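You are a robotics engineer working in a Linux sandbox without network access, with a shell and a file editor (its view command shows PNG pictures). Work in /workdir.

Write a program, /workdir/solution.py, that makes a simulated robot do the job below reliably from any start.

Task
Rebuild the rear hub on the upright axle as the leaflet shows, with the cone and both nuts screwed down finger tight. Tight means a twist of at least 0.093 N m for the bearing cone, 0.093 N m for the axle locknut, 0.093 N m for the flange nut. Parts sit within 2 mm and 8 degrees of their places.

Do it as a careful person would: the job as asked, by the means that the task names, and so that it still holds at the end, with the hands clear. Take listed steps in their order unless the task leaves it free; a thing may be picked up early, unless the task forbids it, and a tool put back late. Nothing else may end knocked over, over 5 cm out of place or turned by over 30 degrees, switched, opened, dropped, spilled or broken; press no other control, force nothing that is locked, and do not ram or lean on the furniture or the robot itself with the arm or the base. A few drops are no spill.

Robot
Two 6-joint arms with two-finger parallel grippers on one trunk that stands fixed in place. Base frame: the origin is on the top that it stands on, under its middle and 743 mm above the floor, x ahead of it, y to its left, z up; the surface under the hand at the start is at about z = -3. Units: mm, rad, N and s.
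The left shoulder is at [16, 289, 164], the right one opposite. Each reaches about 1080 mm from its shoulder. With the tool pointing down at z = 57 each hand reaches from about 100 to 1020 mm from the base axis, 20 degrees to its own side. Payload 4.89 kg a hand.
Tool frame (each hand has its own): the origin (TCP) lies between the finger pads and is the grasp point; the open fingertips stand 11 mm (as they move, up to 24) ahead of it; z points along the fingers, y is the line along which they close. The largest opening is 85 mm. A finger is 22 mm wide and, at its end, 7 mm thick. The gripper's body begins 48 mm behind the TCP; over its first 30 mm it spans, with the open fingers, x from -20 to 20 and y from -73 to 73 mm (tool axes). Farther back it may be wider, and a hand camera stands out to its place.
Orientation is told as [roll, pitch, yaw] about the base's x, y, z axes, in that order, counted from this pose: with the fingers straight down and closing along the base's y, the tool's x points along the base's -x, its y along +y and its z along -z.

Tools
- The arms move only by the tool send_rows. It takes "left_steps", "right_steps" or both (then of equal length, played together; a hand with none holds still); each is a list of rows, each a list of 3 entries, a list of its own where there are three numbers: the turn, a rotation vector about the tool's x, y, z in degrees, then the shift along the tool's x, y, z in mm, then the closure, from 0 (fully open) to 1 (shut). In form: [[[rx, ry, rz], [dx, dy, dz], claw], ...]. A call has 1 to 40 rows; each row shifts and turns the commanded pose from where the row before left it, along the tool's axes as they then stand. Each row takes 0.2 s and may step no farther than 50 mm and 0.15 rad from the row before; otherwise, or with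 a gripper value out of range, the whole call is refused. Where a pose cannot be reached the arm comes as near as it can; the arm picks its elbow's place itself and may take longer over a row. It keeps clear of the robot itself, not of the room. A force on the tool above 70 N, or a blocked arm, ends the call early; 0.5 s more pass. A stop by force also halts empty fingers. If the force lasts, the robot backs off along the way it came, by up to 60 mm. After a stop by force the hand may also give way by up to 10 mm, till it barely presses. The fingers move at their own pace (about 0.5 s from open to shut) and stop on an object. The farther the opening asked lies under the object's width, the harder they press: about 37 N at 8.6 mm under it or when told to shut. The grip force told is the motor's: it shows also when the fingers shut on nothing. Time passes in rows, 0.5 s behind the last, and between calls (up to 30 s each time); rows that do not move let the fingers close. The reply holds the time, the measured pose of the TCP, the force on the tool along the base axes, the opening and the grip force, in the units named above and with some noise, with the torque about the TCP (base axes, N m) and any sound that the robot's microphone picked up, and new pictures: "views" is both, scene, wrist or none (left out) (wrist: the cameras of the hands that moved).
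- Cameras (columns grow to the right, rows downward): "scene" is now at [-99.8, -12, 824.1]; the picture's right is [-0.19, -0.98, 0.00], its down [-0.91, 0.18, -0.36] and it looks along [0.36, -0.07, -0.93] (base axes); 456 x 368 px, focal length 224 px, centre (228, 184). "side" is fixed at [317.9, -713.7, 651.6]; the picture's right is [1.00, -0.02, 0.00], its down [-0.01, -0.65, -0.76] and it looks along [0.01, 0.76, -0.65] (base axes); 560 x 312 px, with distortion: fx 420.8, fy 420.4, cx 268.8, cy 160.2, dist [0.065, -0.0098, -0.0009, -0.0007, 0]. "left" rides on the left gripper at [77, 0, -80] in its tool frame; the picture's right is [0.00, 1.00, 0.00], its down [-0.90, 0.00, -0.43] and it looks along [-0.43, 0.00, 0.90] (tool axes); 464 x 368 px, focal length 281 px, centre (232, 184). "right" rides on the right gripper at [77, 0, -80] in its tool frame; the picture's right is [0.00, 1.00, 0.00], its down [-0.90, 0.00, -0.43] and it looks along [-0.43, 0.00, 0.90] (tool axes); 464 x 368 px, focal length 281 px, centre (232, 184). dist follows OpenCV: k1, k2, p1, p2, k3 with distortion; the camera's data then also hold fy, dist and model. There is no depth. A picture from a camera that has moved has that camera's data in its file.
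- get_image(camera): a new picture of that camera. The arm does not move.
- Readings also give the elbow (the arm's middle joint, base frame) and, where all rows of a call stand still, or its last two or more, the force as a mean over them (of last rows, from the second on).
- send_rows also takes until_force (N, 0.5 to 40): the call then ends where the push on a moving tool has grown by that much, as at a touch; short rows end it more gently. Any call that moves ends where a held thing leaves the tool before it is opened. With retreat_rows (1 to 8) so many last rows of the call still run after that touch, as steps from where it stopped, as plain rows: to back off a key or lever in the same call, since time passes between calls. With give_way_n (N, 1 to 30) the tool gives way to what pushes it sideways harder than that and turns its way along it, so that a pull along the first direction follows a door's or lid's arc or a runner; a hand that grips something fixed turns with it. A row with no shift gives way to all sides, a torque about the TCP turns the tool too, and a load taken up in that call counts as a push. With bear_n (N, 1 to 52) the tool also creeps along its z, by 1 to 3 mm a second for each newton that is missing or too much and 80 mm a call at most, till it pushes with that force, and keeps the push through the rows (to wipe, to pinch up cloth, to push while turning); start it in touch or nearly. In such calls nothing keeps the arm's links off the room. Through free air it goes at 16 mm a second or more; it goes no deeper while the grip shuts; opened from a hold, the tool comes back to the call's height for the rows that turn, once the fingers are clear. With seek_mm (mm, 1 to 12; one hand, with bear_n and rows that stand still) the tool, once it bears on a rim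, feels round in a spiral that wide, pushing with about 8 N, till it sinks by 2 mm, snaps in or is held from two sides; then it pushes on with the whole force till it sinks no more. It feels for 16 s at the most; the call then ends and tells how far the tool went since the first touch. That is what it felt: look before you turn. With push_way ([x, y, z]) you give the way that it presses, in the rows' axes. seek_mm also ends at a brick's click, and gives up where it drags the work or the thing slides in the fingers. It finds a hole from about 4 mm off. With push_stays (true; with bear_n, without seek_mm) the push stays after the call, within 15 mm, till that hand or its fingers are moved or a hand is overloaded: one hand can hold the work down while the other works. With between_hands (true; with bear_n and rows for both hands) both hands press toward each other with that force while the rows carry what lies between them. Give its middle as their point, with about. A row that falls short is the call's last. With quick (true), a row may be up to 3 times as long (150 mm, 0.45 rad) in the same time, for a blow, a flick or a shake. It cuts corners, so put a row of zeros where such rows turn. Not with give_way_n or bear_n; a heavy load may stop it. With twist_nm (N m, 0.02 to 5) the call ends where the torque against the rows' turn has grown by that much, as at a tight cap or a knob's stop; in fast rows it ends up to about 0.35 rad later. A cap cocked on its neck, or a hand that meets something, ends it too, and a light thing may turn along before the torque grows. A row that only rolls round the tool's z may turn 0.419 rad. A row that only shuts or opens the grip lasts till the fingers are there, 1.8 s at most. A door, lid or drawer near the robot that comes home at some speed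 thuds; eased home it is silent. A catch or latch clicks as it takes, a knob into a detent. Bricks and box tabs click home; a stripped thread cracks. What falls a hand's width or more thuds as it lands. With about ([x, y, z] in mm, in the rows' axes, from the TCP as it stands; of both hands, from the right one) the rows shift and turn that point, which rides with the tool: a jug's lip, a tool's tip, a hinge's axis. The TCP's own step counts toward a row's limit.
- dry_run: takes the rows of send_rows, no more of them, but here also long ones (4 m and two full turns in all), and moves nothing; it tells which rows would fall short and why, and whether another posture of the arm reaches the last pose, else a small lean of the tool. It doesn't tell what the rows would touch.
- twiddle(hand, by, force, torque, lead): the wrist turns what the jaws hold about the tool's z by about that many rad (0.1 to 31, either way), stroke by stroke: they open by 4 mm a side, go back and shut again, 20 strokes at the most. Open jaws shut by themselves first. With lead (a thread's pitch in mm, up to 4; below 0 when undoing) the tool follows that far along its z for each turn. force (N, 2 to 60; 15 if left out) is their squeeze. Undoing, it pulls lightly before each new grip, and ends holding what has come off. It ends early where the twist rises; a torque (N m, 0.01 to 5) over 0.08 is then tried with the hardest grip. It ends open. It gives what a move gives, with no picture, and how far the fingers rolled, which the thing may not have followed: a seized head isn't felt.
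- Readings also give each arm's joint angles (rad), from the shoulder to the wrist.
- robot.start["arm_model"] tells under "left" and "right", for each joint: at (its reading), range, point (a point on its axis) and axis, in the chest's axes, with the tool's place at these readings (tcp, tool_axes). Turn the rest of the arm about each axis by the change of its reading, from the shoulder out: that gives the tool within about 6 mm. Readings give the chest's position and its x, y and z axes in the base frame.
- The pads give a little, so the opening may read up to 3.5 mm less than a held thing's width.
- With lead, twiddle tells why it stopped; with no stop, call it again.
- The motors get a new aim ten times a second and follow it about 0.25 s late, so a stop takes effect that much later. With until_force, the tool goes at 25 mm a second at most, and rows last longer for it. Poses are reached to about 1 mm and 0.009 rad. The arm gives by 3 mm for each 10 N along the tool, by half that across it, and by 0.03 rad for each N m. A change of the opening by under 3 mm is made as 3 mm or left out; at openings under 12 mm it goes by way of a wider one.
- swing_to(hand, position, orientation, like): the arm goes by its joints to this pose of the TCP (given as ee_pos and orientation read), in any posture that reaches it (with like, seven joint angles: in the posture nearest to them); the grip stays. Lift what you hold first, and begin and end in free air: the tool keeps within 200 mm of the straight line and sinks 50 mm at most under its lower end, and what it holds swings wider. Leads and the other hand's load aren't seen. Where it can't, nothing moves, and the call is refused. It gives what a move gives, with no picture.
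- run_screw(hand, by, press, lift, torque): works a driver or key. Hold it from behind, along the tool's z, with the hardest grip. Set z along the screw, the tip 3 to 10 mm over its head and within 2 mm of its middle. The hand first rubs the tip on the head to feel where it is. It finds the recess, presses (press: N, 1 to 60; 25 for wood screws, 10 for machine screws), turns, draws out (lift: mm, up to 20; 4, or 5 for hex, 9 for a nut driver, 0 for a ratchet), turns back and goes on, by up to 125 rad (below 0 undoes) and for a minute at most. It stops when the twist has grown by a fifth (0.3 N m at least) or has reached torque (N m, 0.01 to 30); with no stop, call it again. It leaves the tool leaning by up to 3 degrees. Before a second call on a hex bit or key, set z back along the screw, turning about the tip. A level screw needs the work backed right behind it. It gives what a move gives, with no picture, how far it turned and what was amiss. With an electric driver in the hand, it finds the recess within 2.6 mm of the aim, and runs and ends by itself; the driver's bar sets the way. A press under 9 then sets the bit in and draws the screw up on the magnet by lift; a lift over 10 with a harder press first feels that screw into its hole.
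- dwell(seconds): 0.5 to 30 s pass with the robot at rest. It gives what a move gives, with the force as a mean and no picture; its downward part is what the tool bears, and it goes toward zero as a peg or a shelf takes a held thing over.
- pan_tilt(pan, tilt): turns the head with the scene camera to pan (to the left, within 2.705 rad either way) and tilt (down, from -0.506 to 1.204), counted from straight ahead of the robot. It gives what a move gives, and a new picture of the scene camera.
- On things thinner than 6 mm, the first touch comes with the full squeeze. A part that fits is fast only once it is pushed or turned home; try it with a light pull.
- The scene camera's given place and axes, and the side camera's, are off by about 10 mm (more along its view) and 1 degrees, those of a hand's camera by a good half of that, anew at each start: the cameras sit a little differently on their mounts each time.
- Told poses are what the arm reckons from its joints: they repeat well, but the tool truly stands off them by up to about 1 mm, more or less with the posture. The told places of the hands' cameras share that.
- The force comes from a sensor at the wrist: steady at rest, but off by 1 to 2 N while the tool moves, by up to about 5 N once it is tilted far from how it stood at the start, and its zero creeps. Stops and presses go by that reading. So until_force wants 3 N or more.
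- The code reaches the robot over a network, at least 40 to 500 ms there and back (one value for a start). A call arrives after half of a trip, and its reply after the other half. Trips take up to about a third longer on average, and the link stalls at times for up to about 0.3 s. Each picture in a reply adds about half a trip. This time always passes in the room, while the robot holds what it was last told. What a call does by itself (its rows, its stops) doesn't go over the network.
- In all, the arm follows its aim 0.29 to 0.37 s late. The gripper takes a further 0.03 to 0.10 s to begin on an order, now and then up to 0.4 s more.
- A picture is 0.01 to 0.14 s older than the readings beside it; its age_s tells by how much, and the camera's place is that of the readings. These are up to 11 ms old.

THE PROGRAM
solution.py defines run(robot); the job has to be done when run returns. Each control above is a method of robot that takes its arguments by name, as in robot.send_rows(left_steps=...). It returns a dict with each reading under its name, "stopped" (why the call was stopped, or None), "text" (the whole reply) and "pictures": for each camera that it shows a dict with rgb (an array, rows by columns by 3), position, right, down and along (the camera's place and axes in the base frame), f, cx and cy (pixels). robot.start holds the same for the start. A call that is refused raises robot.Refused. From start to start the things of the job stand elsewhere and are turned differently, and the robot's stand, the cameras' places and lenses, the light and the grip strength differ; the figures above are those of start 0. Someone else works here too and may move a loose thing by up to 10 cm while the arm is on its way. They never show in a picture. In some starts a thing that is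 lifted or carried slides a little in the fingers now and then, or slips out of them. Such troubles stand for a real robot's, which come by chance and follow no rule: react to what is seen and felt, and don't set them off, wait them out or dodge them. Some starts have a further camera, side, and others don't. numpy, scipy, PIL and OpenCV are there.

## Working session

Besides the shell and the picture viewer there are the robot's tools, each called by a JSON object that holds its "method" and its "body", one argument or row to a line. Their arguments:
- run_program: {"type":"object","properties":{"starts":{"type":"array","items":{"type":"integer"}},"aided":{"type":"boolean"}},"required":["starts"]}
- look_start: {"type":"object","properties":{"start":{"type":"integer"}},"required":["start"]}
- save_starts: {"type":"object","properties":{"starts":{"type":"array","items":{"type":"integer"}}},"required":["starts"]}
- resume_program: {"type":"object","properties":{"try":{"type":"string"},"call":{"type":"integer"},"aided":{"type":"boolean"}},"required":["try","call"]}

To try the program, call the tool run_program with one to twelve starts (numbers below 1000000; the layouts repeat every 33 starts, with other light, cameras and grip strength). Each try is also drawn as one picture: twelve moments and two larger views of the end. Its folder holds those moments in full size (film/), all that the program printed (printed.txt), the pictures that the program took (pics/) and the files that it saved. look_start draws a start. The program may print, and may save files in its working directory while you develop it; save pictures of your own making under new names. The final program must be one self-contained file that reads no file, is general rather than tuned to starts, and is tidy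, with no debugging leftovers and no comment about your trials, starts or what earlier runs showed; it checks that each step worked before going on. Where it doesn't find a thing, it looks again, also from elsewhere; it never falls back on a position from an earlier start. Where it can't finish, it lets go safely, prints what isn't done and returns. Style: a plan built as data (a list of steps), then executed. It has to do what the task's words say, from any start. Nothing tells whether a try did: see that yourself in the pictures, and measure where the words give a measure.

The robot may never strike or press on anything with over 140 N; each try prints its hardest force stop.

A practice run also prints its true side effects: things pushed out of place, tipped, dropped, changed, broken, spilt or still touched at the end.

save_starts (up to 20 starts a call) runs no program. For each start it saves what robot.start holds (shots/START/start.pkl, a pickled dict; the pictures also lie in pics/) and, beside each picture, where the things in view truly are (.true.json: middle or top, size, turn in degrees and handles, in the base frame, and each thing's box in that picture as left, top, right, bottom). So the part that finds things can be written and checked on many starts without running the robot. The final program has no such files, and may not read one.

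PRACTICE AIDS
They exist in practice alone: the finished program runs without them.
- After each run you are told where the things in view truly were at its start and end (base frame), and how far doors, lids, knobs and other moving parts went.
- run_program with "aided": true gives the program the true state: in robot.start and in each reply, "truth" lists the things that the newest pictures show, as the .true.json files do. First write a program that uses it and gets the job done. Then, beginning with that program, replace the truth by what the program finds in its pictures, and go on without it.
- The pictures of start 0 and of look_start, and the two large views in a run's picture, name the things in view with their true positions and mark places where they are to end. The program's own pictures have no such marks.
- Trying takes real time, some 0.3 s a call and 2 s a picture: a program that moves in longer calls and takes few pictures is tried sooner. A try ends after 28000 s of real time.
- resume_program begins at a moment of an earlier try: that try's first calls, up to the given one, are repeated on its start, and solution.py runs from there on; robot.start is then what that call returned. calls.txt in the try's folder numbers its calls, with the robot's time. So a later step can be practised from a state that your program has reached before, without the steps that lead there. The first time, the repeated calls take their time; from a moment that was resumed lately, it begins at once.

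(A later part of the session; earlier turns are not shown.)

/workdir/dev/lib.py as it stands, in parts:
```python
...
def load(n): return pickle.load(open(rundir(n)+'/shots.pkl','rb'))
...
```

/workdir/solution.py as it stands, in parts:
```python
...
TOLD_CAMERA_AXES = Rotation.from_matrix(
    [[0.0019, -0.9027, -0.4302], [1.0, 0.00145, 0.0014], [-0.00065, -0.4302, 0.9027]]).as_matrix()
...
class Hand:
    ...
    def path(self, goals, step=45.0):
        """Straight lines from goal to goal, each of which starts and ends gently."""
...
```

{"method": "run_program", "body": {
  "starts": [224,225,226,227,228,229,230,231,232,233,234,235]
}}

```text
start 224: the program ran to its end; ended at 1860 s after 631 calls; force stops 0; side effects: none; picture: runs/047_start224/film.png
truly, at the start (base frame, mm): hub shell middle [336.0, 159.0, 44.0], turned -94.0 degrees; freehub body middle [138.0, 26.0, 13.0], turned -100.0 degrees; wide shim middle [242.0, 176.0, 13.0], turned -94.0 degrees; ball cage middle [237.0, 104.0, 15.0], turned -94.0 degrees; dust seal middle [233.0, 38.0, 14.0], turned -94.0 degrees; ball cage middle [327.0, -247.0, 15.0], turned -95.0 degrees; dust seal middle [315.0, -383.0, 14.0], turned -95.0 degrees; axle spacer middle [268.0, -242.0, 16.0], turned -95.0 degrees; thin washer middle [262.0, -309.0, 13.0], turned -95.0 degrees; thin washer middle [255.0, -377.0, 13.0], turned -95.0 degrees; serrated washer middle [202.0, -304.0, 13.0], turned -95.0 degrees; bearing cone middle [354.0, -21.0, 4.0], turned 170.0 degrees; axle locknut middle [208.0, -236.0, 15.0], turned -95.0 degrees; flange nut middle [196.0, -372.0, 17.0], turned -95.0 degrees; hub leaflet middle [503.0, -140.0, 127.0], turned -89.0 degrees; axle stand middle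 [268.0, -107.0, 95.0], turned -94.0 degrees
truly, at the end (base frame, mm): hub shell middle [268.0, -107.0, 82.0], turned -149.0 degrees; freehub body middle [268.0, -107.0, 132.0], turned -70.0 degrees; wide shim middle [268.0, -107.0, 113.0], turned -90.0 degrees; ball cage middle [268.0, -107.0, 49.0], turned -128.0 degrees; dust seal middle [268.0, -106.0, 39.0], turned 150.0 degrees; ball cage middle [268.0, -107.0, 144.0], turned -113.0 degrees; dust seal middle [268.0, -107.0, 152.0], turned -95.0 degrees; axle spacer middle [268.0, -107.0, 166.0], turned -97.0 degrees; thin washer middle [268.0, -106.0, 171.0], turned -104.0 degrees; thin washer middle [268.0, -107.0, 172.0], turned -96.0 degrees; bearing cone middle [268.0, -107.0, 153.0], turned -47.0 degrees; axle locknut middle [268.0, -107.0, 176.0], turned -170.0 degrees; flange nut middle [268.0, -107.0, 187.0], turned 22.0 degrees; shell board middle [287.0, 102.0, 5.0], turned -94.0 degrees
The hub is rebuilt; the cone and both nuts are tight.

start 225: the program ran to its end; ended at 2290 s after 765 calls; force stops 0; side effects: none; picture: runs/047_start225/film.png
truly, at the start (base frame, mm): hub shell middle [383.0, 208.0, 44.0], turned 69.0 degrees; freehub body middle [116.0, 88.0, 13.0], turned 51.0 degrees; wide shim middle [286.0, 225.0, 13.0], turned -103.0 degrees; ball cage middle [271.0, 155.0, 15.0], turned -103.0 degrees; dust seal middle [256.0, 91.0, 14.0], turned -103.0 degrees; ball cage middle [299.0, -206.0, 15.0], turned -108.0 degrees; dust seal middle [257.0, -336.0, 14.0], turned -108.0 degrees; thin washer middle [221.0, -253.0, 13.0], turned -108.0 degrees; thin washer middle [200.0, -318.0, 13.0], turned -108.0 degrees; serrated washer middle [164.0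, -234.0, 13.0], turned -108.0 degrees; bearing cone middle [320.0, -312.0, 4.0], turned 59.0 degrees; axle locknut middle [185.0, -170.0, 15.0], turned -108.0 degrees; flange nut middle [143.0, -299.0, 17.0], turned -108.0 degrees; hub leaflet middle [483.0, -63.0, 127.0], turned -102.0 degrees; shell board middle [320.0, 146.0, 5.0], turned -103.0 degrees; club jersey middle [272.0, -561.0, 30.0], its own corners (two of the hem, then the upper outer ends) [[195.0, -539.0, -4.0], [273.0, -537.0, -4.0], [267.0, -660.0, -4.0], [229.0, -476.0, -2.0]], the middle of its top edge [350.0, -632.0, -4.0], 17% lying open
truly, at the end (base frame, mm): hub shell middle [269.0, -58.0, 82.0], turned 2.0 degrees; freehub body middle [268.0, -58.0, 132.0], turned 38.0 degrees; wide shim middle [268.0, -58.0, 113.0], turned -123.0 degrees; ball cage middle [269.0, -58.0, 49.0], turned -143.0 degrees; dust seal middle [269.0, -57.0, 39.0], turned -122.0 degrees; ball cage middle [269.0, -57.0, 144.0], turned -132.0 degrees; dust seal middle [269.0, -58.0, 152.0], turned -110.0 degrees; thin washer middle [269.0, -58.0, 170.0], turned -113.0 degrees; thin washer middle [268.0, -58.0, 172.0], turned -104.0 degrees; serrated washer middle [269.0, -58.0, 180.0], turned -109.0 degrees; bearing cone middle [269.0, -58.0, 153.0], turned 107.0 degrees; axle locknut middle [269.0, -58.0, 176.0], turned -159.0 degrees; flange nut middle [269.0, -58.0, 187.0], turned -25.0 degrees; shell board middle [320.0, 146.0, 5.0], turned -103.0 degrees; hub leaflet middle [483.0, -63.0, 127.0], turned -102.0 degrees; axle stand middle [269.0, -58.0, 95.0], turned -103.0 degrees
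The hub is rebuilt; the cone and both nuts are tight.

start 226: the program ran to its end; ended at 1914 s after 653 calls; force stops 0; side effects: none; picture: runs/047_start226/film.png
truly, at the start (base frame, mm): hub shell middle [365.0, 212.0, 44.0], turned -102.0 degrees; freehub body middle [138.0, -82.0, 13.0], turned 58.0 degrees; wide shim middle [274.0, 241.0, 13.0], turned -102.0 degrees; ball cage middle [260.0, 171.0, 15.0], turned -102.0 degrees; dust seal middle [246.0, 106.0, 14.0], turned -102.0 degrees; ball cage middle [280.0, -190.0, 15.0], turned -96.0 degrees; dust seal middle [267.0, -326.0, 14.0], turned -96.0 degrees; thin washer middle [214.0, -252.0, 13.0], turned -96.0 degrees; serrated washer middle [154.0, -247.0, 13.0], turned -96.0 degrees; bearing cone middle [132.0, -238.0, 13.0], turned 139.0 degrees; axle locknut middle [160.0, -179.0, 15.0], turned -96.0 degrees; flange nut middle [147.0, -314.0, 17.0], turned -96.0 degrees; hub leaflet middle [486.0, -50.0, 128.0], turned -100.0 degrees; club jersey middle [274.0, -545.0, 30.0], its own corners (two of the hem, then the upper outer ends) [[196.0, -524.0, -3.0], [274.0, -522.0, -4.0], [270.0, -645.0, -4.0], [230.0, -461.0, -2.0]], the middle of its top edge [354.0, -615.0, -4.0], 17% lying open; shell board middle [309.0, 163.0, 5.0], turned -102.0 degrees; axle stand middle [262.0, -42.0, 96.0], turned -102.0 degrees
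truly, at the end (base frame, mm): hub shell middle [261.0, -43.0, 82.0], turned -123.0 degrees; freehub body middle [261.0, -43.0, 132.0], turned 28.0 degrees; wide shim middle [261.0, -42.0, 113.0], turned -119.0 degrees; ball cage middle [261.0, -42.0, 49.0], turned -126.0 degrees; dust seal middle [261.0, -42.0, 39.0], turned -105.0 degrees; ball cage middle [261.0, -42.0, 144.0], turned -116.0 degrees; dust seal middle [261.0, -43.0, 152.0], turned -93.0 degrees; serrated washer middle [262.0, -42.0, 180.0], turned -94.0 degrees; bearing cone middle [262.0, -42.0, 153.0], turned 128.0 degrees; axle locknut middle [262.0, -42.0, 176.0], turned -165.0 degrees; flange nut middle [262.0, -42.0, 187.0], turned -33.0 degrees; shell board middle [309.0, 163.0, 5.0], turned -102.0 degrees; hub leaflet middle [486.0, -50.0, 128.0], turned -100.0 degrees; axle stand middle [262.0, -42.0, 96.0], turned -102.0 degrees
The hub is rebuilt; the cone and both nuts are tight.

start 227: the program ran to its end; ended at 1747 s after 640 calls; force stops 0; side effects: none; picture: runs/047_start227/film.png
truly, at the start (base frame, mm): hub shell middle [350.0, 235.0, 43.0], turned 172.0 degrees; freehub body middle [164.0, 69.0, 12.0], turned -165.0 degrees; wide shim middle [284.0, 251.0, 12.0], turned -101.0 degrees; ball cage middle [271.0, 180.0, 14.0], turned -101.0 degrees; dust seal middle [259.0, 115.0, 13.0], turned -101.0 degrees; ball cage middle [293.0, -180.0, 14.0], turned -99.0 degrees; dust seal middle [271.0, -315.0, 13.0], turned -99.0 degrees; axle spacer middle [234.0, -171.0, 15.0], turned -99.0 degrees; thin washer middle [223.0, -238.0, 12.0], turned -99.0 degrees; thin washer middle [212.0, -305.0, 12.0], turned -99.0 degrees; serrated washer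 middle [164.0, -228.0, 12.0], turned -99.0 degrees; bearing cone middle [370.0, 47.0, 3.0], turned -66.0 degrees; axle locknut middle [175.0, -161.0, 14.0], turned -99.0 degrees; flange nut middle [153.0, -296.0, 16.0], turned -99.0 degrees; hub leaflet middle [541.0, -52.0, 126.0], turned -91.0 degrees; club jersey middle [308.0, -536.0, 29.0], its own corners (two of the hem, then the upper outer ends) [[229.0, -518.0, -5.0], [307.0, -513.0, -5.0], [307.0, -636.0, -5.0], [260.0, -454.0, -3.0]], the middle of its top edge [389.0, -604.0, -5.0], 17% lying open
truly, at the end (base frame, mm): hub shell middle [279.0, -34.0, 81.0], turned 120.0 degrees; freehub body middle [279.0, -34.0, 131.0], turned -171.0 degrees; wide shim middle [279.0, -34.0, 112.0], turned -121.0 degrees; ball cage middle [280.0, -34.0, 48.0], turned -157.0 degrees; dust seal middle [279.0, -34.0, 151.0], turned -112.0 degrees; serrated washer middle [279.0, -34.0, 179.0], turned -109.0 degrees; flange nut middle [279.0, -34.0, 186.0], turned -32.0 degrees; shell board middle [320.0, 173.0, 4.0], turned -101.0 degrees; hub leaflet middle [541.0, -52.0, 126.0], turned -91.0 degrees; axle stand middle [279.0, -34.0, 94.0], turned -100.0 degrees
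The hub is rebuilt; the cone and both nuts are tight.

start 228: the program ran to its end; ended at 2015 s after 714 calls; force stops 0; side effects: none; picture: runs/047_start228/film.png
truly, at the start (base frame, mm): hub shell middle [323.0, 331.0, 44.0], turned -94.0 degrees; freehub body middle [101.0, 225.0, 13.0], turned -179.0 degrees; wide shim middle [229.0, 348.0, 13.0], turned -94.0 degrees; ball cage middle [223.0, 276.0, 15.0], turned -94.0 degrees; dust seal middle [218.0, 211.0, 14.0], turned -94.0 degrees; ball cage middle [270.0, -77.0, 15.0], turned -99.0 degrees; dust seal middle [248.0, -211.0, 14.0], turned -99.0 degrees; axle spacer middle [211.0, -67.0, 16.0], turned -99.0 degrees; thin washer middle [200.0, -134.0, 12.0], turned -99.0 degrees; thin washer middle [189.0, -201.0, 12.0], turned -99.0 degrees; serrated washer middle [141.0, -124.0, 13.0], turned -99.0 degrees; bearing cone middle [368.0, -230.0, 3.0], turned -175.0 degrees; axle locknut middle [152.0, -57.0, 15.0], turned -99.0 degrees; flange nut middle [130.0, -191.0, 17.0], turned -99.0 degrees; hub leaflet middle [489.0, 40.0, 127.0], turned -98.0 degrees; axle stand middle [253.0, 66.0, 95.0], turned -94.0 degrees
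truly, at the end (base frame, mm): hub shell middle [253.0, 66.0, 82.0], turned -108.0 degrees; freehub body middle [253.0, 66.0, 132.0], turned 153.0 degrees; wide shim middle [252.0, 67.0, 113.0], turned 119.0 degrees; ball cage middle [253.0, 66.0, 49.0], turned -142.0 degrees; dust seal middle [253.0, 66.0, 39.0], turned 44.0 degrees; ball cage middle [253.0, 66.0, 144.0], turned -127.0 degrees; dust seal middle [253.0, 66.0, 152.0], turned -108.0 degrees; axle spacer middle [252.0, 66.0, 166.0], turned -112.0 degrees; thin washer middle [252.0, 66.0, 170.0], turned -115.0 degrees; thin washer middle [252.0, 66.0, 172.0], turned -119.0 degrees; serrated washer middle [252.0, 66.0, 180.0], turned -108.0 degrees; bearing cone middle [253.0, 66.0, 153.0], turned 128.0 degrees; axle locknut middle [253.0, 66.0, 176.0], turned -159.0 degrees; flange nut middle [253.0, 66.0, 187.0], turned -146.0 degrees; hub leaflet middle [489.0, 40.0, 127.0], turned -98.0 degrees; axle stand middle [253.0, 66.0, 95.0], turned -94.0 degrees
The hub is rebuilt; the cone and both nuts are tight.

start 229: the program ran to its end; ended at 1906 s after 688 calls; force stops 0; side effects: none; picture: runs/047_start229/film.png
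truly, at the start (base frame, mm): hub shell middle [368.0, 214.0, 48.0], turned -101.0 degrees; freehub body middle [148.0, 70.0, 17.0], turned 78.0 degrees; wide shim middle [277.0, 243.0, 17.0], turned -101.0 degrees; ball cage middle [263.0, 172.0, 19.0], turned -101.0 degrees; dust seal middle [250.0, 108.0, 19.0], turned -101.0 degrees; ball cage middle [292.0, -203.0, 19.0], turned -110.0 degrees; dust seal middle [246.0, -331.0, 19.0], turned -110.0 degrees; axle spacer middle [236.0, -183.0, 20.0], turned -110.0 degrees; thin washer middle [213.0, -247.0, 17.0], turned -110.0 degrees; thin washer middle [190.0, -311.0, 17.0], turned -110.0 degrees; serrated washer middle [156.0, -226.0, 17.0], turned -110.0 degrees; bearing cone middle [379.0, 12.0, 8.0], turned -107.0 degrees; axle locknut middle [179.0, -162.0, 19.0], turned -110.0 degrees; flange nut middle [133.0, -290.0, 22.0], turned -110.0 degrees; hub leaflet middle [537.0, -111.0, 132.0], turned -100.0 degrees; club jersey middle [281.0, -543.0, 35.0], its own corners (two of the hem, then the upper outer ends) [[203.0, -523.0, 1.0], [281.0, -520.0, 1.0], [278.0, -643.0, 0.0], [236.0, -460.0, 2.0]], the middle of its top edge [361.0, -613.0, 1.0], 17% lying open
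truly, at the end (base frame, mm): hub shell middle [266.0, -40.0, 86.0], turned -154.0 degrees; freehub body middle [266.0, -41.0, 136.0], turned 79.0 degrees; wide shim middle [266.0, -40.0, 117.0], turned -121.0 degrees; ball cage middle [266.0, -40.0, 53.0], turned -143.0 degrees; dust seal middle [266.0, -40.0, 44.0], turned -121.0 degrees; ball cage middle [266.0, -41.0, 149.0], turned -130.0 degrees; dust seal middle [265.0, -41.0, 157.0], turned -109.0 degrees; axle spacer middle [266.0, -40.0, 170.0], turned -110.0 degrees; thin washer middle [265.0, -40.0, 175.0], turned -115.0 degrees; thin washer middle [266.0, -40.0, 176.0], turned -120.0 degrees; serrated washer middle [266.0, -41.0, 184.0], turned -108.0 degrees; bearing cone middle [266.0, -41.0, 157.0], turned -115.0 degrees; axle locknut middle [266.0, -41.0, 180.0], turned -162.0 degrees; flange nut middle [266.0, -41.0, 191.0], turned -28.0 degrees; shell board middle [312.0, 164.0, 9.0], turned -101.0 degrees; axle stand middle [266.0, -41.0, 100.0], turned -101.0 degrees
The hub is rebuilt; the cone and both nuts are tight.

start 230: the program ran to its end; ended at 1909 s after 674 calls; force stops 0; side effects: none; picture: runs/047_start230/film.png
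truly, at the start (base frame, mm): hub shell middle [385.0, 211.0, 44.0], turned -103.0 degrees; freehub body middle [194.0, 153.0, 13.0], turned 159.0 degrees; wide shim middle [295.0, 243.0, 13.0], turned -103.0 degrees; ball cage middle [278.0, 173.0, 15.0], turned -103.0 degrees; dust seal middle [263.0, 109.0, 14.0], turned -103.0 degrees; ball cage middle [277.0, -186.0, 15.0], turned -100.0 degrees; dust seal middle [254.0, -320.0, 14.0], turned -100.0 degrees; axle spacer middle [218.0, -176.0, 16.0], turned -100.0 degrees; thin washer middle [206.0, -243.0, 13.0], turned -100.0 degrees; thin washer middle [195.0, -310.0, 13.0], turned -100.0 degrees; serrated washer middle [147.0, -233.0, 13.0], turned -100.0 degrees; bearing cone middle [344.0, -221.0, 4.0], turned -5.0 degrees; axle locknut middle [159.0, -166.0, 15.0], turned -100.0 degrees; flange nut middle [136.0, -300.0, 17.0], turned -100.0 degrees; hub leaflet middle [534.0, -79.0, 128.0], turned -107.0 degrees; shell board middle [327.0, 163.0, 5.0], turned -103.0 degrees
truly, at the end (base frame, mm): hub shell middle [273.0, -40.0, 82.0], turned -148.0 degrees; freehub body middle [274.0, -40.0, 132.0], turned 146.0 degrees; wide shim middle [274.0, -40.0, 113.0], turned -121.0 degrees; ball cage middle [273.0, -40.0, 49.0], turned -143.0 degrees; dust seal middle [274.0, -39.0, 39.0], turned 149.0 degrees; ball cage middle [274.0, -40.0, 144.0], turned -130.0 degrees; dust seal middle [274.0, -40.0, 153.0], turned -109.0 degrees; axle spacer middle [274.0, -40.0, 166.0], turned -111.0 degrees; thin washer middle [273.0, -40.0, 171.0], turned -114.0 degrees; thin washer middle [273.0, -40.0, 172.0], turned -106.0 degrees; serrated washer middle [273.0, -40.0, 180.0], turned -108.0 degrees; bearing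 cone middle [273.0, -40.0, 153.0], turned -30.0 degrees; axle locknut middle [273.0, -40.0, 176.0], turned -167.0 degrees; flange nut middle [273.0, -40.0, 187.0], turned -35.0 degrees; shell board middle [327.0, 163.0, 5.0], turned -103.0 degrees; axle stand middle [273.0, -40.0, 96.0], turned -104.0 degrees
The hub is rebuilt; the cone and both nuts are tight.

start 231: the program ran to its end; ended at 1871 s after 641 calls; force stops 0; side effects: none; picture: runs/047_start231/film.png
truly, at the start (base frame, mm): hub shell middle [363.0, 231.0, 40.0], turned -88.0 degrees; freehub body middle [212.0, 186.0, 14.0], turned -156.0 degrees; wide shim middle [268.0, 236.0, 9.0], turned -88.0 degrees; ball cage middle [271.0, 165.0, 11.0], turned -88.0 degrees; dust seal middle [274.0, 99.0, 11.0], turned -88.0 degrees; ball cage middle [378.0, -188.0, 11.0], turned -93.0 degrees; dust seal middle [371.0, -323.0, 11.0], turned -93.0 degrees; axle spacer middle [318.0, -184.0, 12.0], turned -93.0 degrees; thin washer middle [315.0, -252.0, 9.0], turned -93.0 degrees; thin washer middle [311.0, -320.0, 9.0], turned -93.0 degrees; serrated washer middle [255.0, -249.0, 9.0], turned -93.0 degrees; bearing cone middle [205.0, -333.0, 0.0], turned 117.0 degrees; axle locknut middle [258.0, -181.0, 11.0], turned -93.0 degrees; flange nut middle [251.0, -317.0, 14.0], turned -93.0 degrees; hub leaflet middle [601.0, -3.0, 124.0], turned -94.0 degrees; club jersey middle [460.0, -526.0, 26.0], its own corners (two of the hem, then the upper outer ends) [[379.0, -525.0, -7.0], [454.0, -503.0, -8.0], [481.0, -623.0, -8.0], [396.0, -456.0, -6.0]], the middle of its top edge [554.0, -574.0, -7.0], 17% lying open
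truly, at the end (base frame, mm): hub shell middle [324.0, -42.0, 78.0], turned -103.0 degrees; freehub body middle [324.0, -41.0, 128.0], turned -179.0 degrees; wide shim middle [324.0, -42.0, 109.0], turned -31.0 degrees; ball cage middle [325.0, -42.0, 45.0], turned 172.0 degrees; dust seal middle [324.0, -41.0, 36.0], turned -133.0 degrees; ball cage middle [325.0, -42.0, 140.0], turned -114.0 degrees; dust seal middle [325.0, -41.0, 149.0], turned -95.0 degrees; axle spacer middle [325.0, -41.0, 162.0], turned -98.0 degrees; thin washer middle [325.0, -41.0, 167.0], turned -103.0 degrees; thin washer middle [325.0, -41.0, 168.0], turned -111.0 degrees; serrated washer middle [325.0, -41.0, 176.0], turned -94.0 degrees; bearing cone middle [325.0, -41.0, 149.0], turned 96.0 degrees; axle locknut middle [325.0, -41.0, 172.0], turned -169.0 degrees; flange nut middle [325.0, -41.0, 183.0], turned -157.0 degrees; shell board middle [321.0, 169.0, 1.0], turned -88.0 degrees; axle stand middle [325.0, -41.0, 92.0], turned -88.0 degrees
The hub is rebuilt; the cone and both nuts are tight.

start 232: the program ran to its end; ended at 1759 s after 649 calls; force stops 0; side effects: none; picture: runs/047_start232/film.png
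truly, at the start (base frame, mm): hub shell middle [335.0, 246.0, 43.0], turned -92.0 degrees; freehub body middle [123.0, 60.0, 12.0], turned 70.0 degrees; wide shim middle [241.0, 260.0, 12.0], turned -92.0 degrees; ball cage middle [238.0, 188.0, 14.0], turned -92.0 degrees; dust seal middle [235.0, 122.0, 13.0], turned -92.0 degrees; ball cage middle [329.0, -187.0, 14.0], turned -109.0 degrees; dust seal middle [285.0, -316.0, 13.0], turned -109.0 degrees; axle spacer middle [272.0, -168.0, 15.0], turned -109.0 degrees; thin washer middle [250.0, -232.0, 12.0], turned -109.0 degrees; thin washer middle [229.0, -297.0, 12.0], turned -109.0 degrees; serrated washer middle [194.0, -213.0, 12.0], turned -109.0 degrees; bearing cone middle [359.0, -45.0, 3.0], turned -171.0 degrees; axle locknut middle [216.0, -149.0, 14.0], turned -109.0 degrees; flange nut middle [172.0, -277.0, 16.0], turned -109.0 degrees; hub leaflet middle [527.0, 7.0, 127.0], turned -102.0 degrees; club jersey middle [369.0, -516.0, 29.0], its own corners (two of the hem, then the upper outer ends) [[289.0, -508.0, -4.0], [365.0, -493.0, -5.0], [381.0, -615.0, -5.0], [311.0, -441.0, -3.0]], the middle of its top edge [459.0, -572.0, -5.0], 17% lying open
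truly, at the end (base frame, mm): hub shell middle [274.0, -22.0, 81.0], turned -156.0 degrees; freehub body middle [274.0, -22.0, 131.0], turned 46.0 degrees; wide shim middle [274.0, -22.0, 112.0], turned -139.0 degrees; ball cage middle [274.0, -22.0, 48.0], turned -133.0 degrees; dust seal middle [275.0, -22.0, 38.0], turned -110.0 degrees; ball cage middle [275.0, -22.0, 143.0], turned -167.0 degrees; dust seal middle [274.0, -22.0, 151.0], turned -116.0 degrees; axle spacer middle [275.0, -22.0, 165.0], turned -118.0 degrees; thin washer middle [275.0, -22.0, 169.0], turned -123.0 degrees; thin washer middle [275.0, -22.0, 171.0], turned -130.0 degrees; serrated washer middle [275.0, -22.0, 179.0], turned -112.0 degrees; bearing cone middle [275.0, -22.0, 152.0], turned -135.0 degrees; axle locknut middle [275.0, -22.0, 175.0], turned 97.0 degrees; flange nut middle [275.0, -22.0, 186.0], turned 106.0 degrees; hub leaflet middle [527.0, 7.0, 127.0], turned -102.0 degrees; shell board middle [288.0, 188.0, 4.0], turned -92.0 degrees
The hub is rebuilt; the cone and both nuts are tight.

start 233: the program ran to its end; ended at 1851 s after 669 calls; force stops 0; side effects: none; picture: runs/047_start233/film.png
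truly, at the start (base frame, mm): hub shell middle [342.0, 228.0, 43.0], turned -84.0 degrees; freehub body middle [132.0, 104.0, 12.0], turned 60.0 degrees; wide shim middle [264.0, 229.0, 12.0], turned -95.0 degrees; ball cage middle [259.0, 157.0, 14.0], turned -95.0 degrees; dust seal middle [253.0, 91.0, 13.0], turned -95.0 degrees; ball cage middle [280.0, -189.0, 14.0], turned -96.0 degrees; dust seal middle [266.0, -324.0, 13.0], turned -96.0 degrees; axle spacer middle [220.0, -183.0, 15.0], turned -96.0 degrees; thin washer middle [213.0, -250.0, 11.0], turned -96.0 degrees; thin washer middle [207.0, -318.0, 11.0], turned -96.0 degrees; serrated washer middle [154.0, -245.0, 12.0], turned -96.0 degrees; bearing cone middle [375.0, -4.0, 2.0], turned -68.0 degrees; axle locknut middle [160.0, -177.0, 14.0], turned -96.0 degrees; flange nut middle [147.0, -312.0, 16.0], turned -96.0 degrees; hub leaflet middle [525.0, -71.0, 126.0], turned -105.0 degrees; axle stand middle [267.0, -47.0, 94.0], turned -98.0 degrees
truly, at the end (base frame, mm): hub shell middle [267.0, -46.0, 81.0], turned -132.0 degrees; freehub body middle [268.0, -46.0, 131.0], turned 42.0 degrees; wide shim middle [268.0, -46.0, 112.0], turned -105.0 degrees; ball cage middle [267.0, -47.0, 48.0], turned -125.0 degrees; dust seal middle [267.0, -47.0, 38.0], turned 164.0 degrees; ball cage middle [267.0, -47.0, 143.0], turned -116.0 degrees; dust seal middle [267.0, -48.0, 151.0], turned -95.0 degrees; axle spacer middle [267.0, -47.0, 164.0], turned -96.0 degrees; thin washer middle [267.0, -47.0, 169.0], turned -102.0 degrees; thin washer middle [267.0, -47.0, 171.0], turned -107.0 degrees; serrated washer middle [267.0, -47.0, 179.0], turned -93.0 degrees; bearing cone middle [267.0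, -47.0, 152.0], turned 68.0 degrees; axle locknut middle [267.0, -47.0, 175.0], turned -168.0 degrees; flange nut middle [267.0, -47.0, 185.0], turned -35.0 degrees; shell board middle [309.0, 155.0, 4.0], turned -95.0 degrees; hub leaflet middle [525.0, -71.0, 126.0], turned -105.0 degrees
The hub is rebuilt; the cone and both nuts are tight.

start 234: the program ran to its end; ended at 1939 s after 690 calls; force stops 0; side effects: none; picture: runs/047_start234/film.png
truly, at the start (base frame, mm): hub shell middle [377.0, 215.0, 40.0], turned -98.0 degrees; freehub body middle [149.0, 105.0, 9.0], turned 13.0 degrees; wide shim middle [285.0, 239.0, 9.0], turned -98.0 degrees; ball cage middle [274.0, 168.0, 11.0], turned -98.0 degrees; dust seal middle [264.0, 102.0, 10.0], turned -98.0 degrees; ball cage middle [321.0, -186.0, 11.0], turned -104.0 degrees; dust seal middle [288.0, -318.0, 10.0], turned -104.0 degrees; thin washer middle [246.0, -238.0, 8.0], turned -104.0 degrees; thin washer middle [230.0, -304.0, 8.0], turned -104.0 degrees; serrated washer middle [188.0, -224.0, 9.0], turned -104.0 degrees; bearing cone middle [89.0, -206.0, -1.0], turned 49.0 degrees; axle locknut middle [204.0, -158.0, 11.0], turned -104.0 degrees; flange nut middle [172.0, -290.0, 13.0], turned -104.0 degrees; hub leaflet middle [515.0, -101.0, 123.0], turned -100.0 degrees; club jersey middle [295.0, -534.0, 26.0], its own corners (two of the hem, then the upper outer ends) [[216.0, -515.0, -8.0], [294.0, -511.0, -8.0], [292.0, -634.0, -8.0], [249.0, -451.0, -7.0]], the middle of its top edge [375.0, -604.0, -8.0], 17% lying open; shell board middle [324.0, 162.0, 1.0], turned -98.0 degrees
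truly, at the end (base frame, mm): hub shell middle [277.0, -32.0, 78.0], turned -106.0 degrees; freehub body middle [277.0, -32.0, 128.0], turned 170.0 degrees; wide shim middle [276.0, -32.0, 109.0], turned -124.0 degrees; ball cage middle [277.0, -32.0, 45.0], turned -111.0 degrees; dust seal middle [277.0, -31.0, 35.0], turned 165.0 degrees; ball cage middle [277.0, -32.0, 140.0], turned -125.0 degrees; dust seal middle [277.0, -31.0, 148.0], turned -98.0 degrees; thin washer middle [277.0, -32.0, 166.0], turned -117.0 degrees; thin washer middle [277.0, -32.0, 168.0], turned -120.0 degrees; serrated washer middle [277.0, -32.0, 176.0], turned -109.0 degrees; bearing cone middle [277.0, -32.0, 149.0], turned 23.0 degrees; axle locknut middle [277.0, -32.0, 172.0], turned -163.0 degrees; flange nut middle [277.0, -32.0, 183.0], turned -30.0 degrees; shell board middle [324.0, 162.0, 1.0], turned -98.0 degrees; axle stand middle [277.0, -32.0, 91.0], turned -101.0 degrees; hub leaflet middle [515.0, -101.0, 123.0], turned -100.0 degrees
The hub is rebuilt; the cone and both nuts are tight.

start 235: the program ran to its end; ended at 1937 s after 655 calls; force stops 0; side effects: none; picture: runs/047_start235/film.png
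truly, at the start (base frame, mm): hub shell middle [350.0, 349.0, 49.0], turned 159.0 degrees; freehub body middle [207.0, 163.0, 18.0], turned -105.0 degrees; wide shim middle [281.0, 358.0, 18.0], turned -91.0 degrees; ball cage middle [280.0, 286.0, 20.0], turned -91.0 degrees; dust seal middle [278.0, 220.0, 19.0], turned -91.0 degrees; ball cage middle [388.0, -80.0, 20.0], turned -91.0 degrees; dust seal middle [386.0, -216.0, 19.0], turned -91.0 degrees; axle spacer middle [328.0, -79.0, 21.0], turned -91.0 degrees; thin washer middle [327.0, -147.0, 17.0], turned -91.0 degrees; thin washer middle [326.0, -215.0, 17.0], turned -91.0 degrees; serrated washer middle [267.0, -146.0, 18.0], turned -91.0 degrees; bearing cone middle [190.0, -95.0, 8.0], turned -164.0 degrees; axle locknut middle [268.0, -78.0, 20.0], turned -91.0 degrees; flange nut middle [266.0, -214.0, 22.0], turned -91.0 degrees; hub leaflet middle [570.0, 73.0, 132.0], turned -82.0 degrees; shell board middle [330.0, 286.0, 10.0], turned -91.0 degrees
truly, at the end (base frame, mm): hub shell middle [318.0, 67.0, 87.0], turned 138.0 degrees; freehub body middle [318.0, 67.0, 137.0], turned -123.0 degrees; wide shim middle [319.0, 67.0, 118.0], turned -138.0 degrees; ball cage middle [319.0, 67.0, 54.0], turned -128.0 degrees; dust seal middle [319.0, 68.0, 44.0], turned -106.0 degrees; ball cage middle [318.0, 67.0, 149.0], turned -118.0 degrees; dust seal middle [319.0, 67.0, 157.0], turned -95.0 degrees; axle spacer middle [319.0, 67.0, 171.0], turned -96.0 degrees; thin washer middle [319.0, 68.0, 175.0], turned -103.0 degrees; thin washer middle [319.0, 68.0, 177.0], turned -109.0 degrees; serrated washer middle [319.0, 67.0, 185.0], turned -94.0 degrees; bearing cone middle [319.0, 67.0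, 158.0], turned 163.0 degrees; axle locknut middle [319.0, 67.0, 181.0], turned -105.0 degrees; flange nut middle [319.0, 67.0, 192.0], turned -152.0 degrees; axle stand middle [319.0, 67.0, 100.0], turned -90.0 degrees; hub leaflet middle [570.0, 73.0, 132.0], turned -82.0 degrees
The hub is rebuilt; the cone and both nuts are tight.
```

```bash
cd /workdir; cmp solution.py runs/047_start224/solution.py && echo same; ls runs/047_start227 runs/047_start227/film; for s in $(seq 224 235); do d=runs/047_start$s; echo "$s pics $(ls $d/pics/*.png | wc -l) $(awk '{$1=$2=$3=""; print}' $d/calls.txt | cut -c1-90 | sort | uniq -c | tr -s ' ' | tr '\n' ';')"; done; for s in $(seq 212 223); do echo -n "$s:$(ls runs/046_start$s/pics/*.png | wc -l) "; done; ls runs/047_start228/pics | head -8; cat runs/047_start228/pics/$(ls runs/047_start228/pics | grep json | sed -n 12p)
```

```text
same
runs/047_start227:
calls.txt
film
film.png
pics
printed.txt
solution.py

runs/047_start227/film:
00_0s.png
01_48s.png
02_93s.png
03_182s.png
04_258s.png
05_383s.png
06_536s.png
07_790s.png
08_1030s.png
09_1302s.png
10_1571s.png
11_1747s.png
224 pics 115  136 dry_run; 487 send_rows; 8 twiddle;
225 pics 117  145 dry_run; 611 send_rows; 9 twiddle;
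226 pics 112  137 dry_run; 508 send_rows; 8 twiddle;
227 pics 113  138 dry_run; 494 send_rows; 8 twiddle;
228 pics 114  131 dry_run; 575 send_rows; 8 twiddle;
229 pics 113  136 dry_run; 544 send_rows; 8 twiddle;
230 pics 122  153 dry_run; 513 send_rows; 8 twiddle;
231 pics 112  138 dry_run; 495 send_rows; 8 twiddle;
232 pics 114  135 dry_run; 506 send_rows; 8 twiddle;
233 pics 125  149 dry_run; 512 send_rows; 8 twiddle;
234 pics 125  151 dry_run; 531 send_rows; 8 twiddle;
235 pics 111  138 dry_run; 509 send_rows; 8 twiddle;
212:111 213:121 214:153 215:112 216:112 217:159 218:111 219:112 220:115 221:122 222:111 223:113 000_left.json
000_left.png
000_right.json
000_right.png
000_scene.json
000_scene.png
000_side.json
000_side.png
{"position": [178.6, 65.8, 312.6], "right": [-0.0041, 1.0, -0.0015], "down": [0.9035, 0.0044, 0.4285], "along": [0.4285, 0.0004, -0.9035], "f": 280.9, "cx": 232.0, "cy": 184.0, "age_s": 0.031}
```

View /workdir/runs/047_start227/film.png

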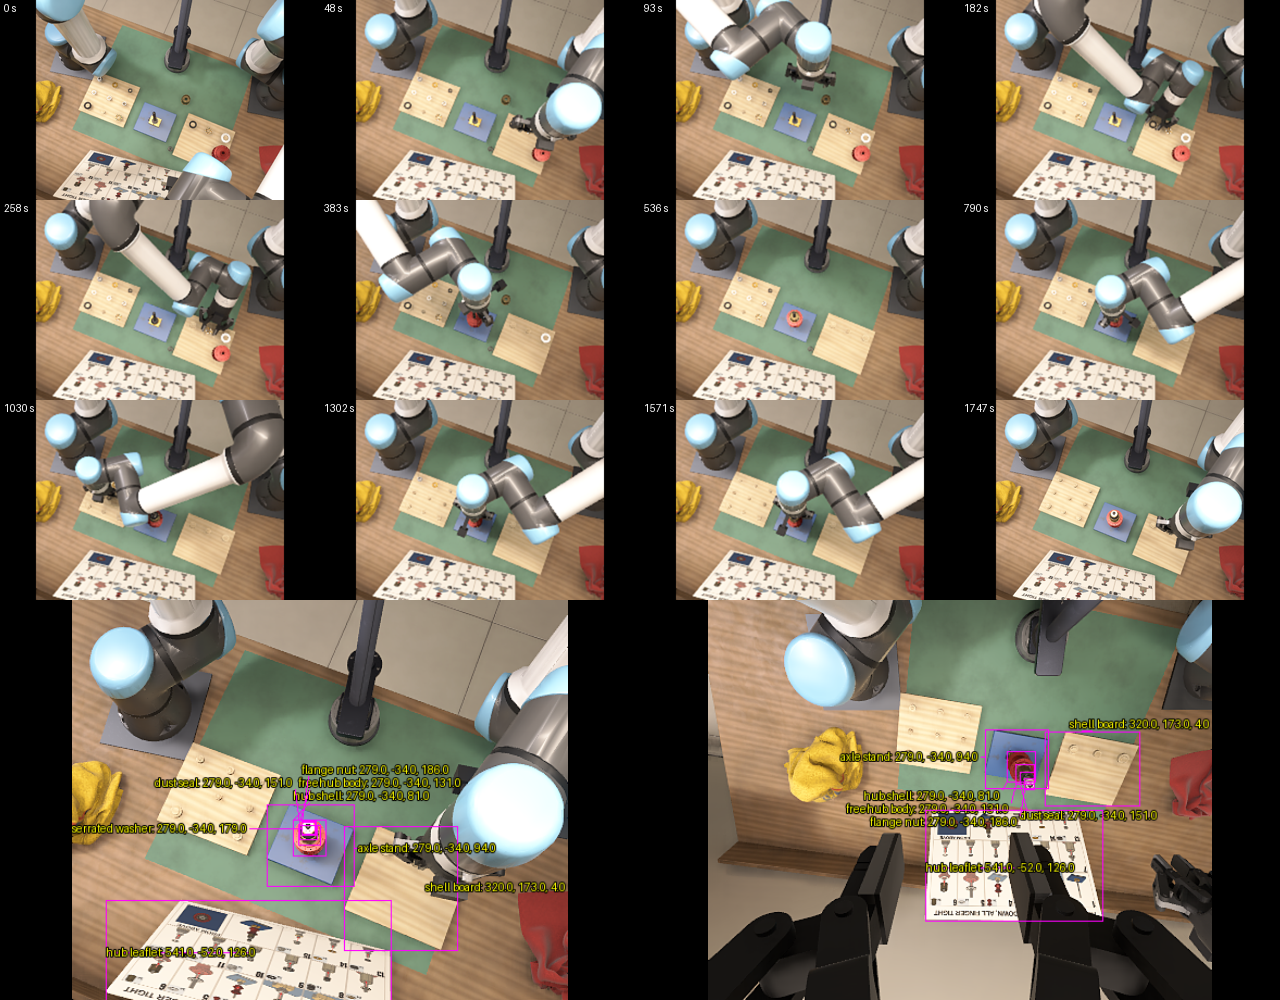

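```bash
cd /workdir; cat > dev/seq.py <<'EOF'
import glob,json,sys,numpy as np
sys.path.insert(0,'/workdir')
from solution import TOLD_CAMERA_AXES
for s in sys.argv[1:]:
    out=[];last=None
    for f in sorted(glob.glob(f'runs/047_start{s}/pics/*.json')):
        n=f.split('/')[-1]
        if n.startswith('000'): continue
        j=json.load(open(f)); R=np.array([j['right'],j['down'],j['along']]).T@TOLD_CAMERA_AXES.T
        p=np.array(j['position'])-R@[76.3,-0.6,-80]
        out.append((n[:3],n[4],p))
    groups=[]
    for n,h,p in out:
        if groups and groups[-1][1]==h and np.linalg.norm((p-groups[-1][2])[:2])<40 and (p[2]>200)==(groups[-1][2][2]>200): groups[-1][3]+=1
        else: groups.append([n,h,p,1])
    print(s,' '.join((f"A{c}" if 215<p[2]<260 else 's' if p[2]>=260 else f"[{n}{h} {p[0]:.0f},{p[1]:.0f}]x{c}") for n,h,p,c in groups))
EOF
python3 dev/seq.py $(seq 224 235); rm -rf __pycache__
```

```text
224 s A3 s A3 s A3 s A3 s s s s s s s s A2 [064r 232,37]x3 A4 [103r 236,104]x3 A4 [142r 334,160]x4 A4 [182r 242,175]x3 A4 [217r 137,26]x3 A1 [226r 138,27]x1 A2 [256l 328,-248]x3 A4 [289l 356,-22]x4 A1 [299l 353,-34]x1 A2 [376l 316,-384]x3 A2 [411l 268,-243]x3 A2 [444l 261,-310]x3 A2 [476l 256,-379]x3 A2 [507l 209,-238]x3 A2 [586l 202,-304]x3 A2 [616l 195,-373]x4
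225 s A3 s A3 s A3 s A3 s s s s s s s s A2 [065r 254,90]x3 A4 [104r 269,154]x3 A4 [143r 381,207]x4 A4 [183r 286,225]x3 A4 [217r 115,88]x3 A1 [226r 115,87]x1 A2 [256l 300,-207]x3 A4 [291l 322,-310]x3 A2 [313r 318,-312]x4 A2 [489l 259,-337]x3 A2 [520l 242,-190]x3 A2 [551l 222,-254]x3 A2 [582l 202,-319]x3 A2 [611l 185,-170]x3 A2 [701l 165,-236]x3 A2 [731l 143,-301]x3
226 s A3 s A3 s A3 s A3 s s s s s s s s A2 [065r 246,106]x3 A4 [104r 258,170]x3 A4 [139r 365,212]x4 A4 [180r 274,241]x3 A4 [214r 137,-82]x2 A1 [220r 138,-83]x2 A2 [253l 282,-190]x3 A4 [287l 133,-238]x4 A2 [394l 268,-326]x3 A2 [427l 222,-185]x3 A2 [461l 216,-252]x3 A2 [495l 207,-320]x3 A2 [524l 162,-179]x3 A2 [601l 156,-247]x3 A2 [630l 148,-315]x3
227 s A3 s A3 s A3 s A3 s s s s s s s s A2 [065r 257,115]x3 A4 [104r 269,180]x3 A4 [139r 349,233]x4 A4 [177r 282,250]x3 A4 [211r 163,68]x4 A2 [252l 294,-181]x3 A4 [288l 369,45]x4 A1 [298l 369,46]x1 A2 [389l 271,-316]x3 A2 [421l 234,-171]x3 A2 [452l 223,-238]x3 A2 [483l 212,-305]x3 A2 [514l 176,-162]x3 A2 [593l 164,-229]x3 A2 [626l 152,-297]x3
228 s A3 s A3 s A3 s s s s s s s s A2 [064r 217,211]x3 A4 [105r 222,276]x3 A4 [143r 321,331]x4 A4 [181r 229,348]x2 A1 [188r 232,344]x1 A4 [219r 101,223]x2 A1 [225r 102,224]x2 A2 [258l 270,-78]x3 A4 [291l 369,-230]x2 s [296l 368,-229]x2 A2 [424l 249,-211]x3 A2 [459l 212,-67]x3 A2 [493l 202,-135]x3 A2 [524l 191,-201]x3 A2 [558l 154,-57]x3 A2 [646l 142,-125]x3 A2 [678l 131,-192]x3
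229 s A3 s A3 s A3 s A3 s s s s s s s s A2 [065r 249,107]x3 A4 [104r 262,172]x3 A4 [141r 367,214]x4 A4 [183r 276,243]x3 A4 [216r 148,70]x3 A1 [225r 147,70]x1 A2 [258l 294,-203]x3 A4 [291l 380,11]x2 [296l 378,11]x1 [297l 378,11]x2 A2 [421l 248,-331]x3 A2 [453l 236,-182]x3 A2 [484l 214,-247]x3 A2 [518l 190,-312]x3 A2 [549l 180,-163]x3 A2 [635l 158,-226]x3 A2 [665l 133,-291]x3
230 s A3 s A3 s A3 s A3 s s s s s s s s A2 [065r 261,109]x3 A4 [105r 277,172]x3 A4 [144r 383,209]x4 A4 [185r 293,243]x3 A4 [219r 193,152]x4 A2 [261l 278,-187]x3 A4 [294l 346,-221]x3 s s s s s s s s [328l 318,-293]x4 A2 [427l 254,-321]x3 A2 [462l 220,-176]x3 A2 [493l 208,-243]x3 A2 [527l 195,-310]x3 A2 [556l 161,-166]x3 A2 [634l 148,-233]x3 A2 [663l 135,-299]x3
231 s A3 s A3 s A3 s A3 s s s s s s s s A2 [064r 273,99]x3 A4 [106r 270,164]x3 A4 [145r 362,230]x4 A4 [184r 267,236]x3 A4 [221r 211,186]x4 A2 [262l 379,-186]x3 A4 [296l 206,-329]x2 A1 [302l 205,-330]x2 A2 [376r 371,-322]x3 A2 [415l 321,-183]x3 A2 [449l 316,-252]x3 A2 [483l 313,-320]x3 A2 [514l 260,-181]x3 A2 [595l 257,-250]x3 A2 [628l 253,-316]x3
232 s A3 s A3 s A3 s A3 s s s s s s s s A2 [065r 234,121]x3 A4 [110r 236,187]x3 A4 [148r 334,246]x4 A4 [186r 240,259]x3 A4 [223r 121,60]x3 A1 [232r 121,60]x1 A2 [262l 331,-188]x3 A4 A1 [297l 358,-46]x3 A1 [304l 357,-45]x1 A2 [403l 286,-317]x3 A2 [438l 274,-169]x3 A2 [472l 251,-232]x3 A2 [506l 229,-298]x3 A2 [537l 217,-150]x3 A2 [610l 195,-214]x3 A2 [640l 173,-278]x3
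233 s A3 s A3 s A3 s A3 s s s s s s s s A2 [065r 252,90]x3 A4 [104r 258,156]x3 A4 [139r 341,228]x4 A4 [181r 264,228]x3 A4 [214r 131,104]x4 A2 [256l 282,-190]x3 A4 [290l 375,-6]x2 A1 [296l 374,-6]x1 s s s s s s s s [324l 348,-63]x4 A1 [333l 349,-62]x1 A2 [421l 268,-324]x3 A2 [455l 223,-183]x3 A2 [486l 215,-250]x3 A2 [518l 209,-319]x3 A2 [547l 163,-177]x3 A2 [624l 155,-245]x3 A2 [654l 147,-313]x3
234 s A3 s A3 s A3 s A3 s s s s s s s s A2 [065r 263,102]x3 A4 [104r 273,168]x3 A4 [143r 375,215]x4 A4 [184r 284,239]x3 A4 [219r 147,104]x3 s s s s s s s s A1 [247r 102,20]x1 A1 [250r 101,21]x3 A2 [291l 322,-186]x3 A4 [324l 91,-203]x5 A2 [425l 290,-318]x3 A2 [460l 264,-171]x3 A2 [494l 248,-238]x3 A2 [525l 231,-304]x3 A2 [559l 206,-158]x3 A2 [637l 189,-223]x3 A2 [666l 174,-290]x3
235 s A3 s A3 s A3 s A3 s s s s s s s s A2 [063r 276,221]x3 A4 [105r 279,286]x3 A4 [140r 349,350]x4 A4 [182r 280,358]x3 A4 [216r 205,163]x4 A2 [256l 389,-80]x3 A4 [291l 191,-94]x4 A2 [395l 386,-215]x3 A2 [428l 328,-79]x3 A2 [459l 327,-147]x3 A2 [491l 326,-214]x3 A2 [524l 268,-78]x3 A2 [603l 268,-145]x3 A2 [636l 267,-213]x3
```

```bash
cd /workdir; sed -n 288,326p runs/047_start225/calls.txt | awk '{printf "%s:%s:%s ", $1,$2,substr($4,1,3)}'; python3 - <<'EOF'
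import glob
from PIL import Image, ImageDraw
fs=[f for f in sorted(glob.glob('runs/047_start225/pics/*.png')) if 289<=int(f.split('/')[-1][:3])<=330]
print(fs)
W=Image.new('RGB',(464*3,368*3))
for i,f in enumerate(fs[:9]):
    im=Image.open(f).convert('RGB'); ImageDraw.Draw(im).text((4,4),f.split('/')[-1],fill='yellow'); W.paste(im,(464*(i%3),368*(i//3)))
W.save('/tmp/m225.png')
W=Image.new('RGB',(400*4,320*3))
for i,s in enumerate(range(224,236)):
    im=Image.open(f'runs/047_start{s}/film.png').convert('RGB'); w,h=im.size
    im=im.crop((w//2+60,int(h*0.6),w-60,h)).resize((400,320)); ImageDraw.Draw(im).text((14,4),str(s),fill='cyan'); W.paste(im,(400*(i%4),320*(i//4)))
W.save('/tmp/ends.png')
EOF
```

```text
288:757.4:sen 289:762.7:sen 290:764.4:sen 291:765.9:sen 292:766.1:dry 293:769.2:sen 294:770.8:sen 295:774.0:sen 296:775.3:sen 297:776.8:sen 298:782.1:sen 299:834.1:twi 300:835.4:sen 301:836.9:sen 302:838.4:sen 303:842.1:sen 304:843.4:sen 305:844.9:sen 306:853.7:sen 307:854.8:sen 308:918.0:twi 309:919.3:sen 310:920.8:sen 311:922.4:sen 312:926.7:sen 313:928.0:sen 314:929.5:sen 315:937.6:sen 316:999.7:twi 317:1001.0:sen 318:1002.5:sen 319:1004.0:sen 320:1008.3:sen 321:1009.6:sen 322:1011.1:sen 323:1017.5:sen 324:1018.7:sen 325:1019.8:sen 326:1020.9:sen ['runs/047_start225/pics/289_left.png', 'runs/047_start225/pics/291_left.png', 'runs/047_start225/pics/295_left.png', 'runs/047_start225/pics/298_left.png', 'runs/047_start225/pics/304_left.png', 'runs/047_start225/pics/306_left.png', 'runs/047_start225/pics/313_right.png', 'runs/047_start225/pics/316_right.png', 'runs/047_start225/pics/319_right.png', 'runs/047_start225/pics/321_right.png']
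```

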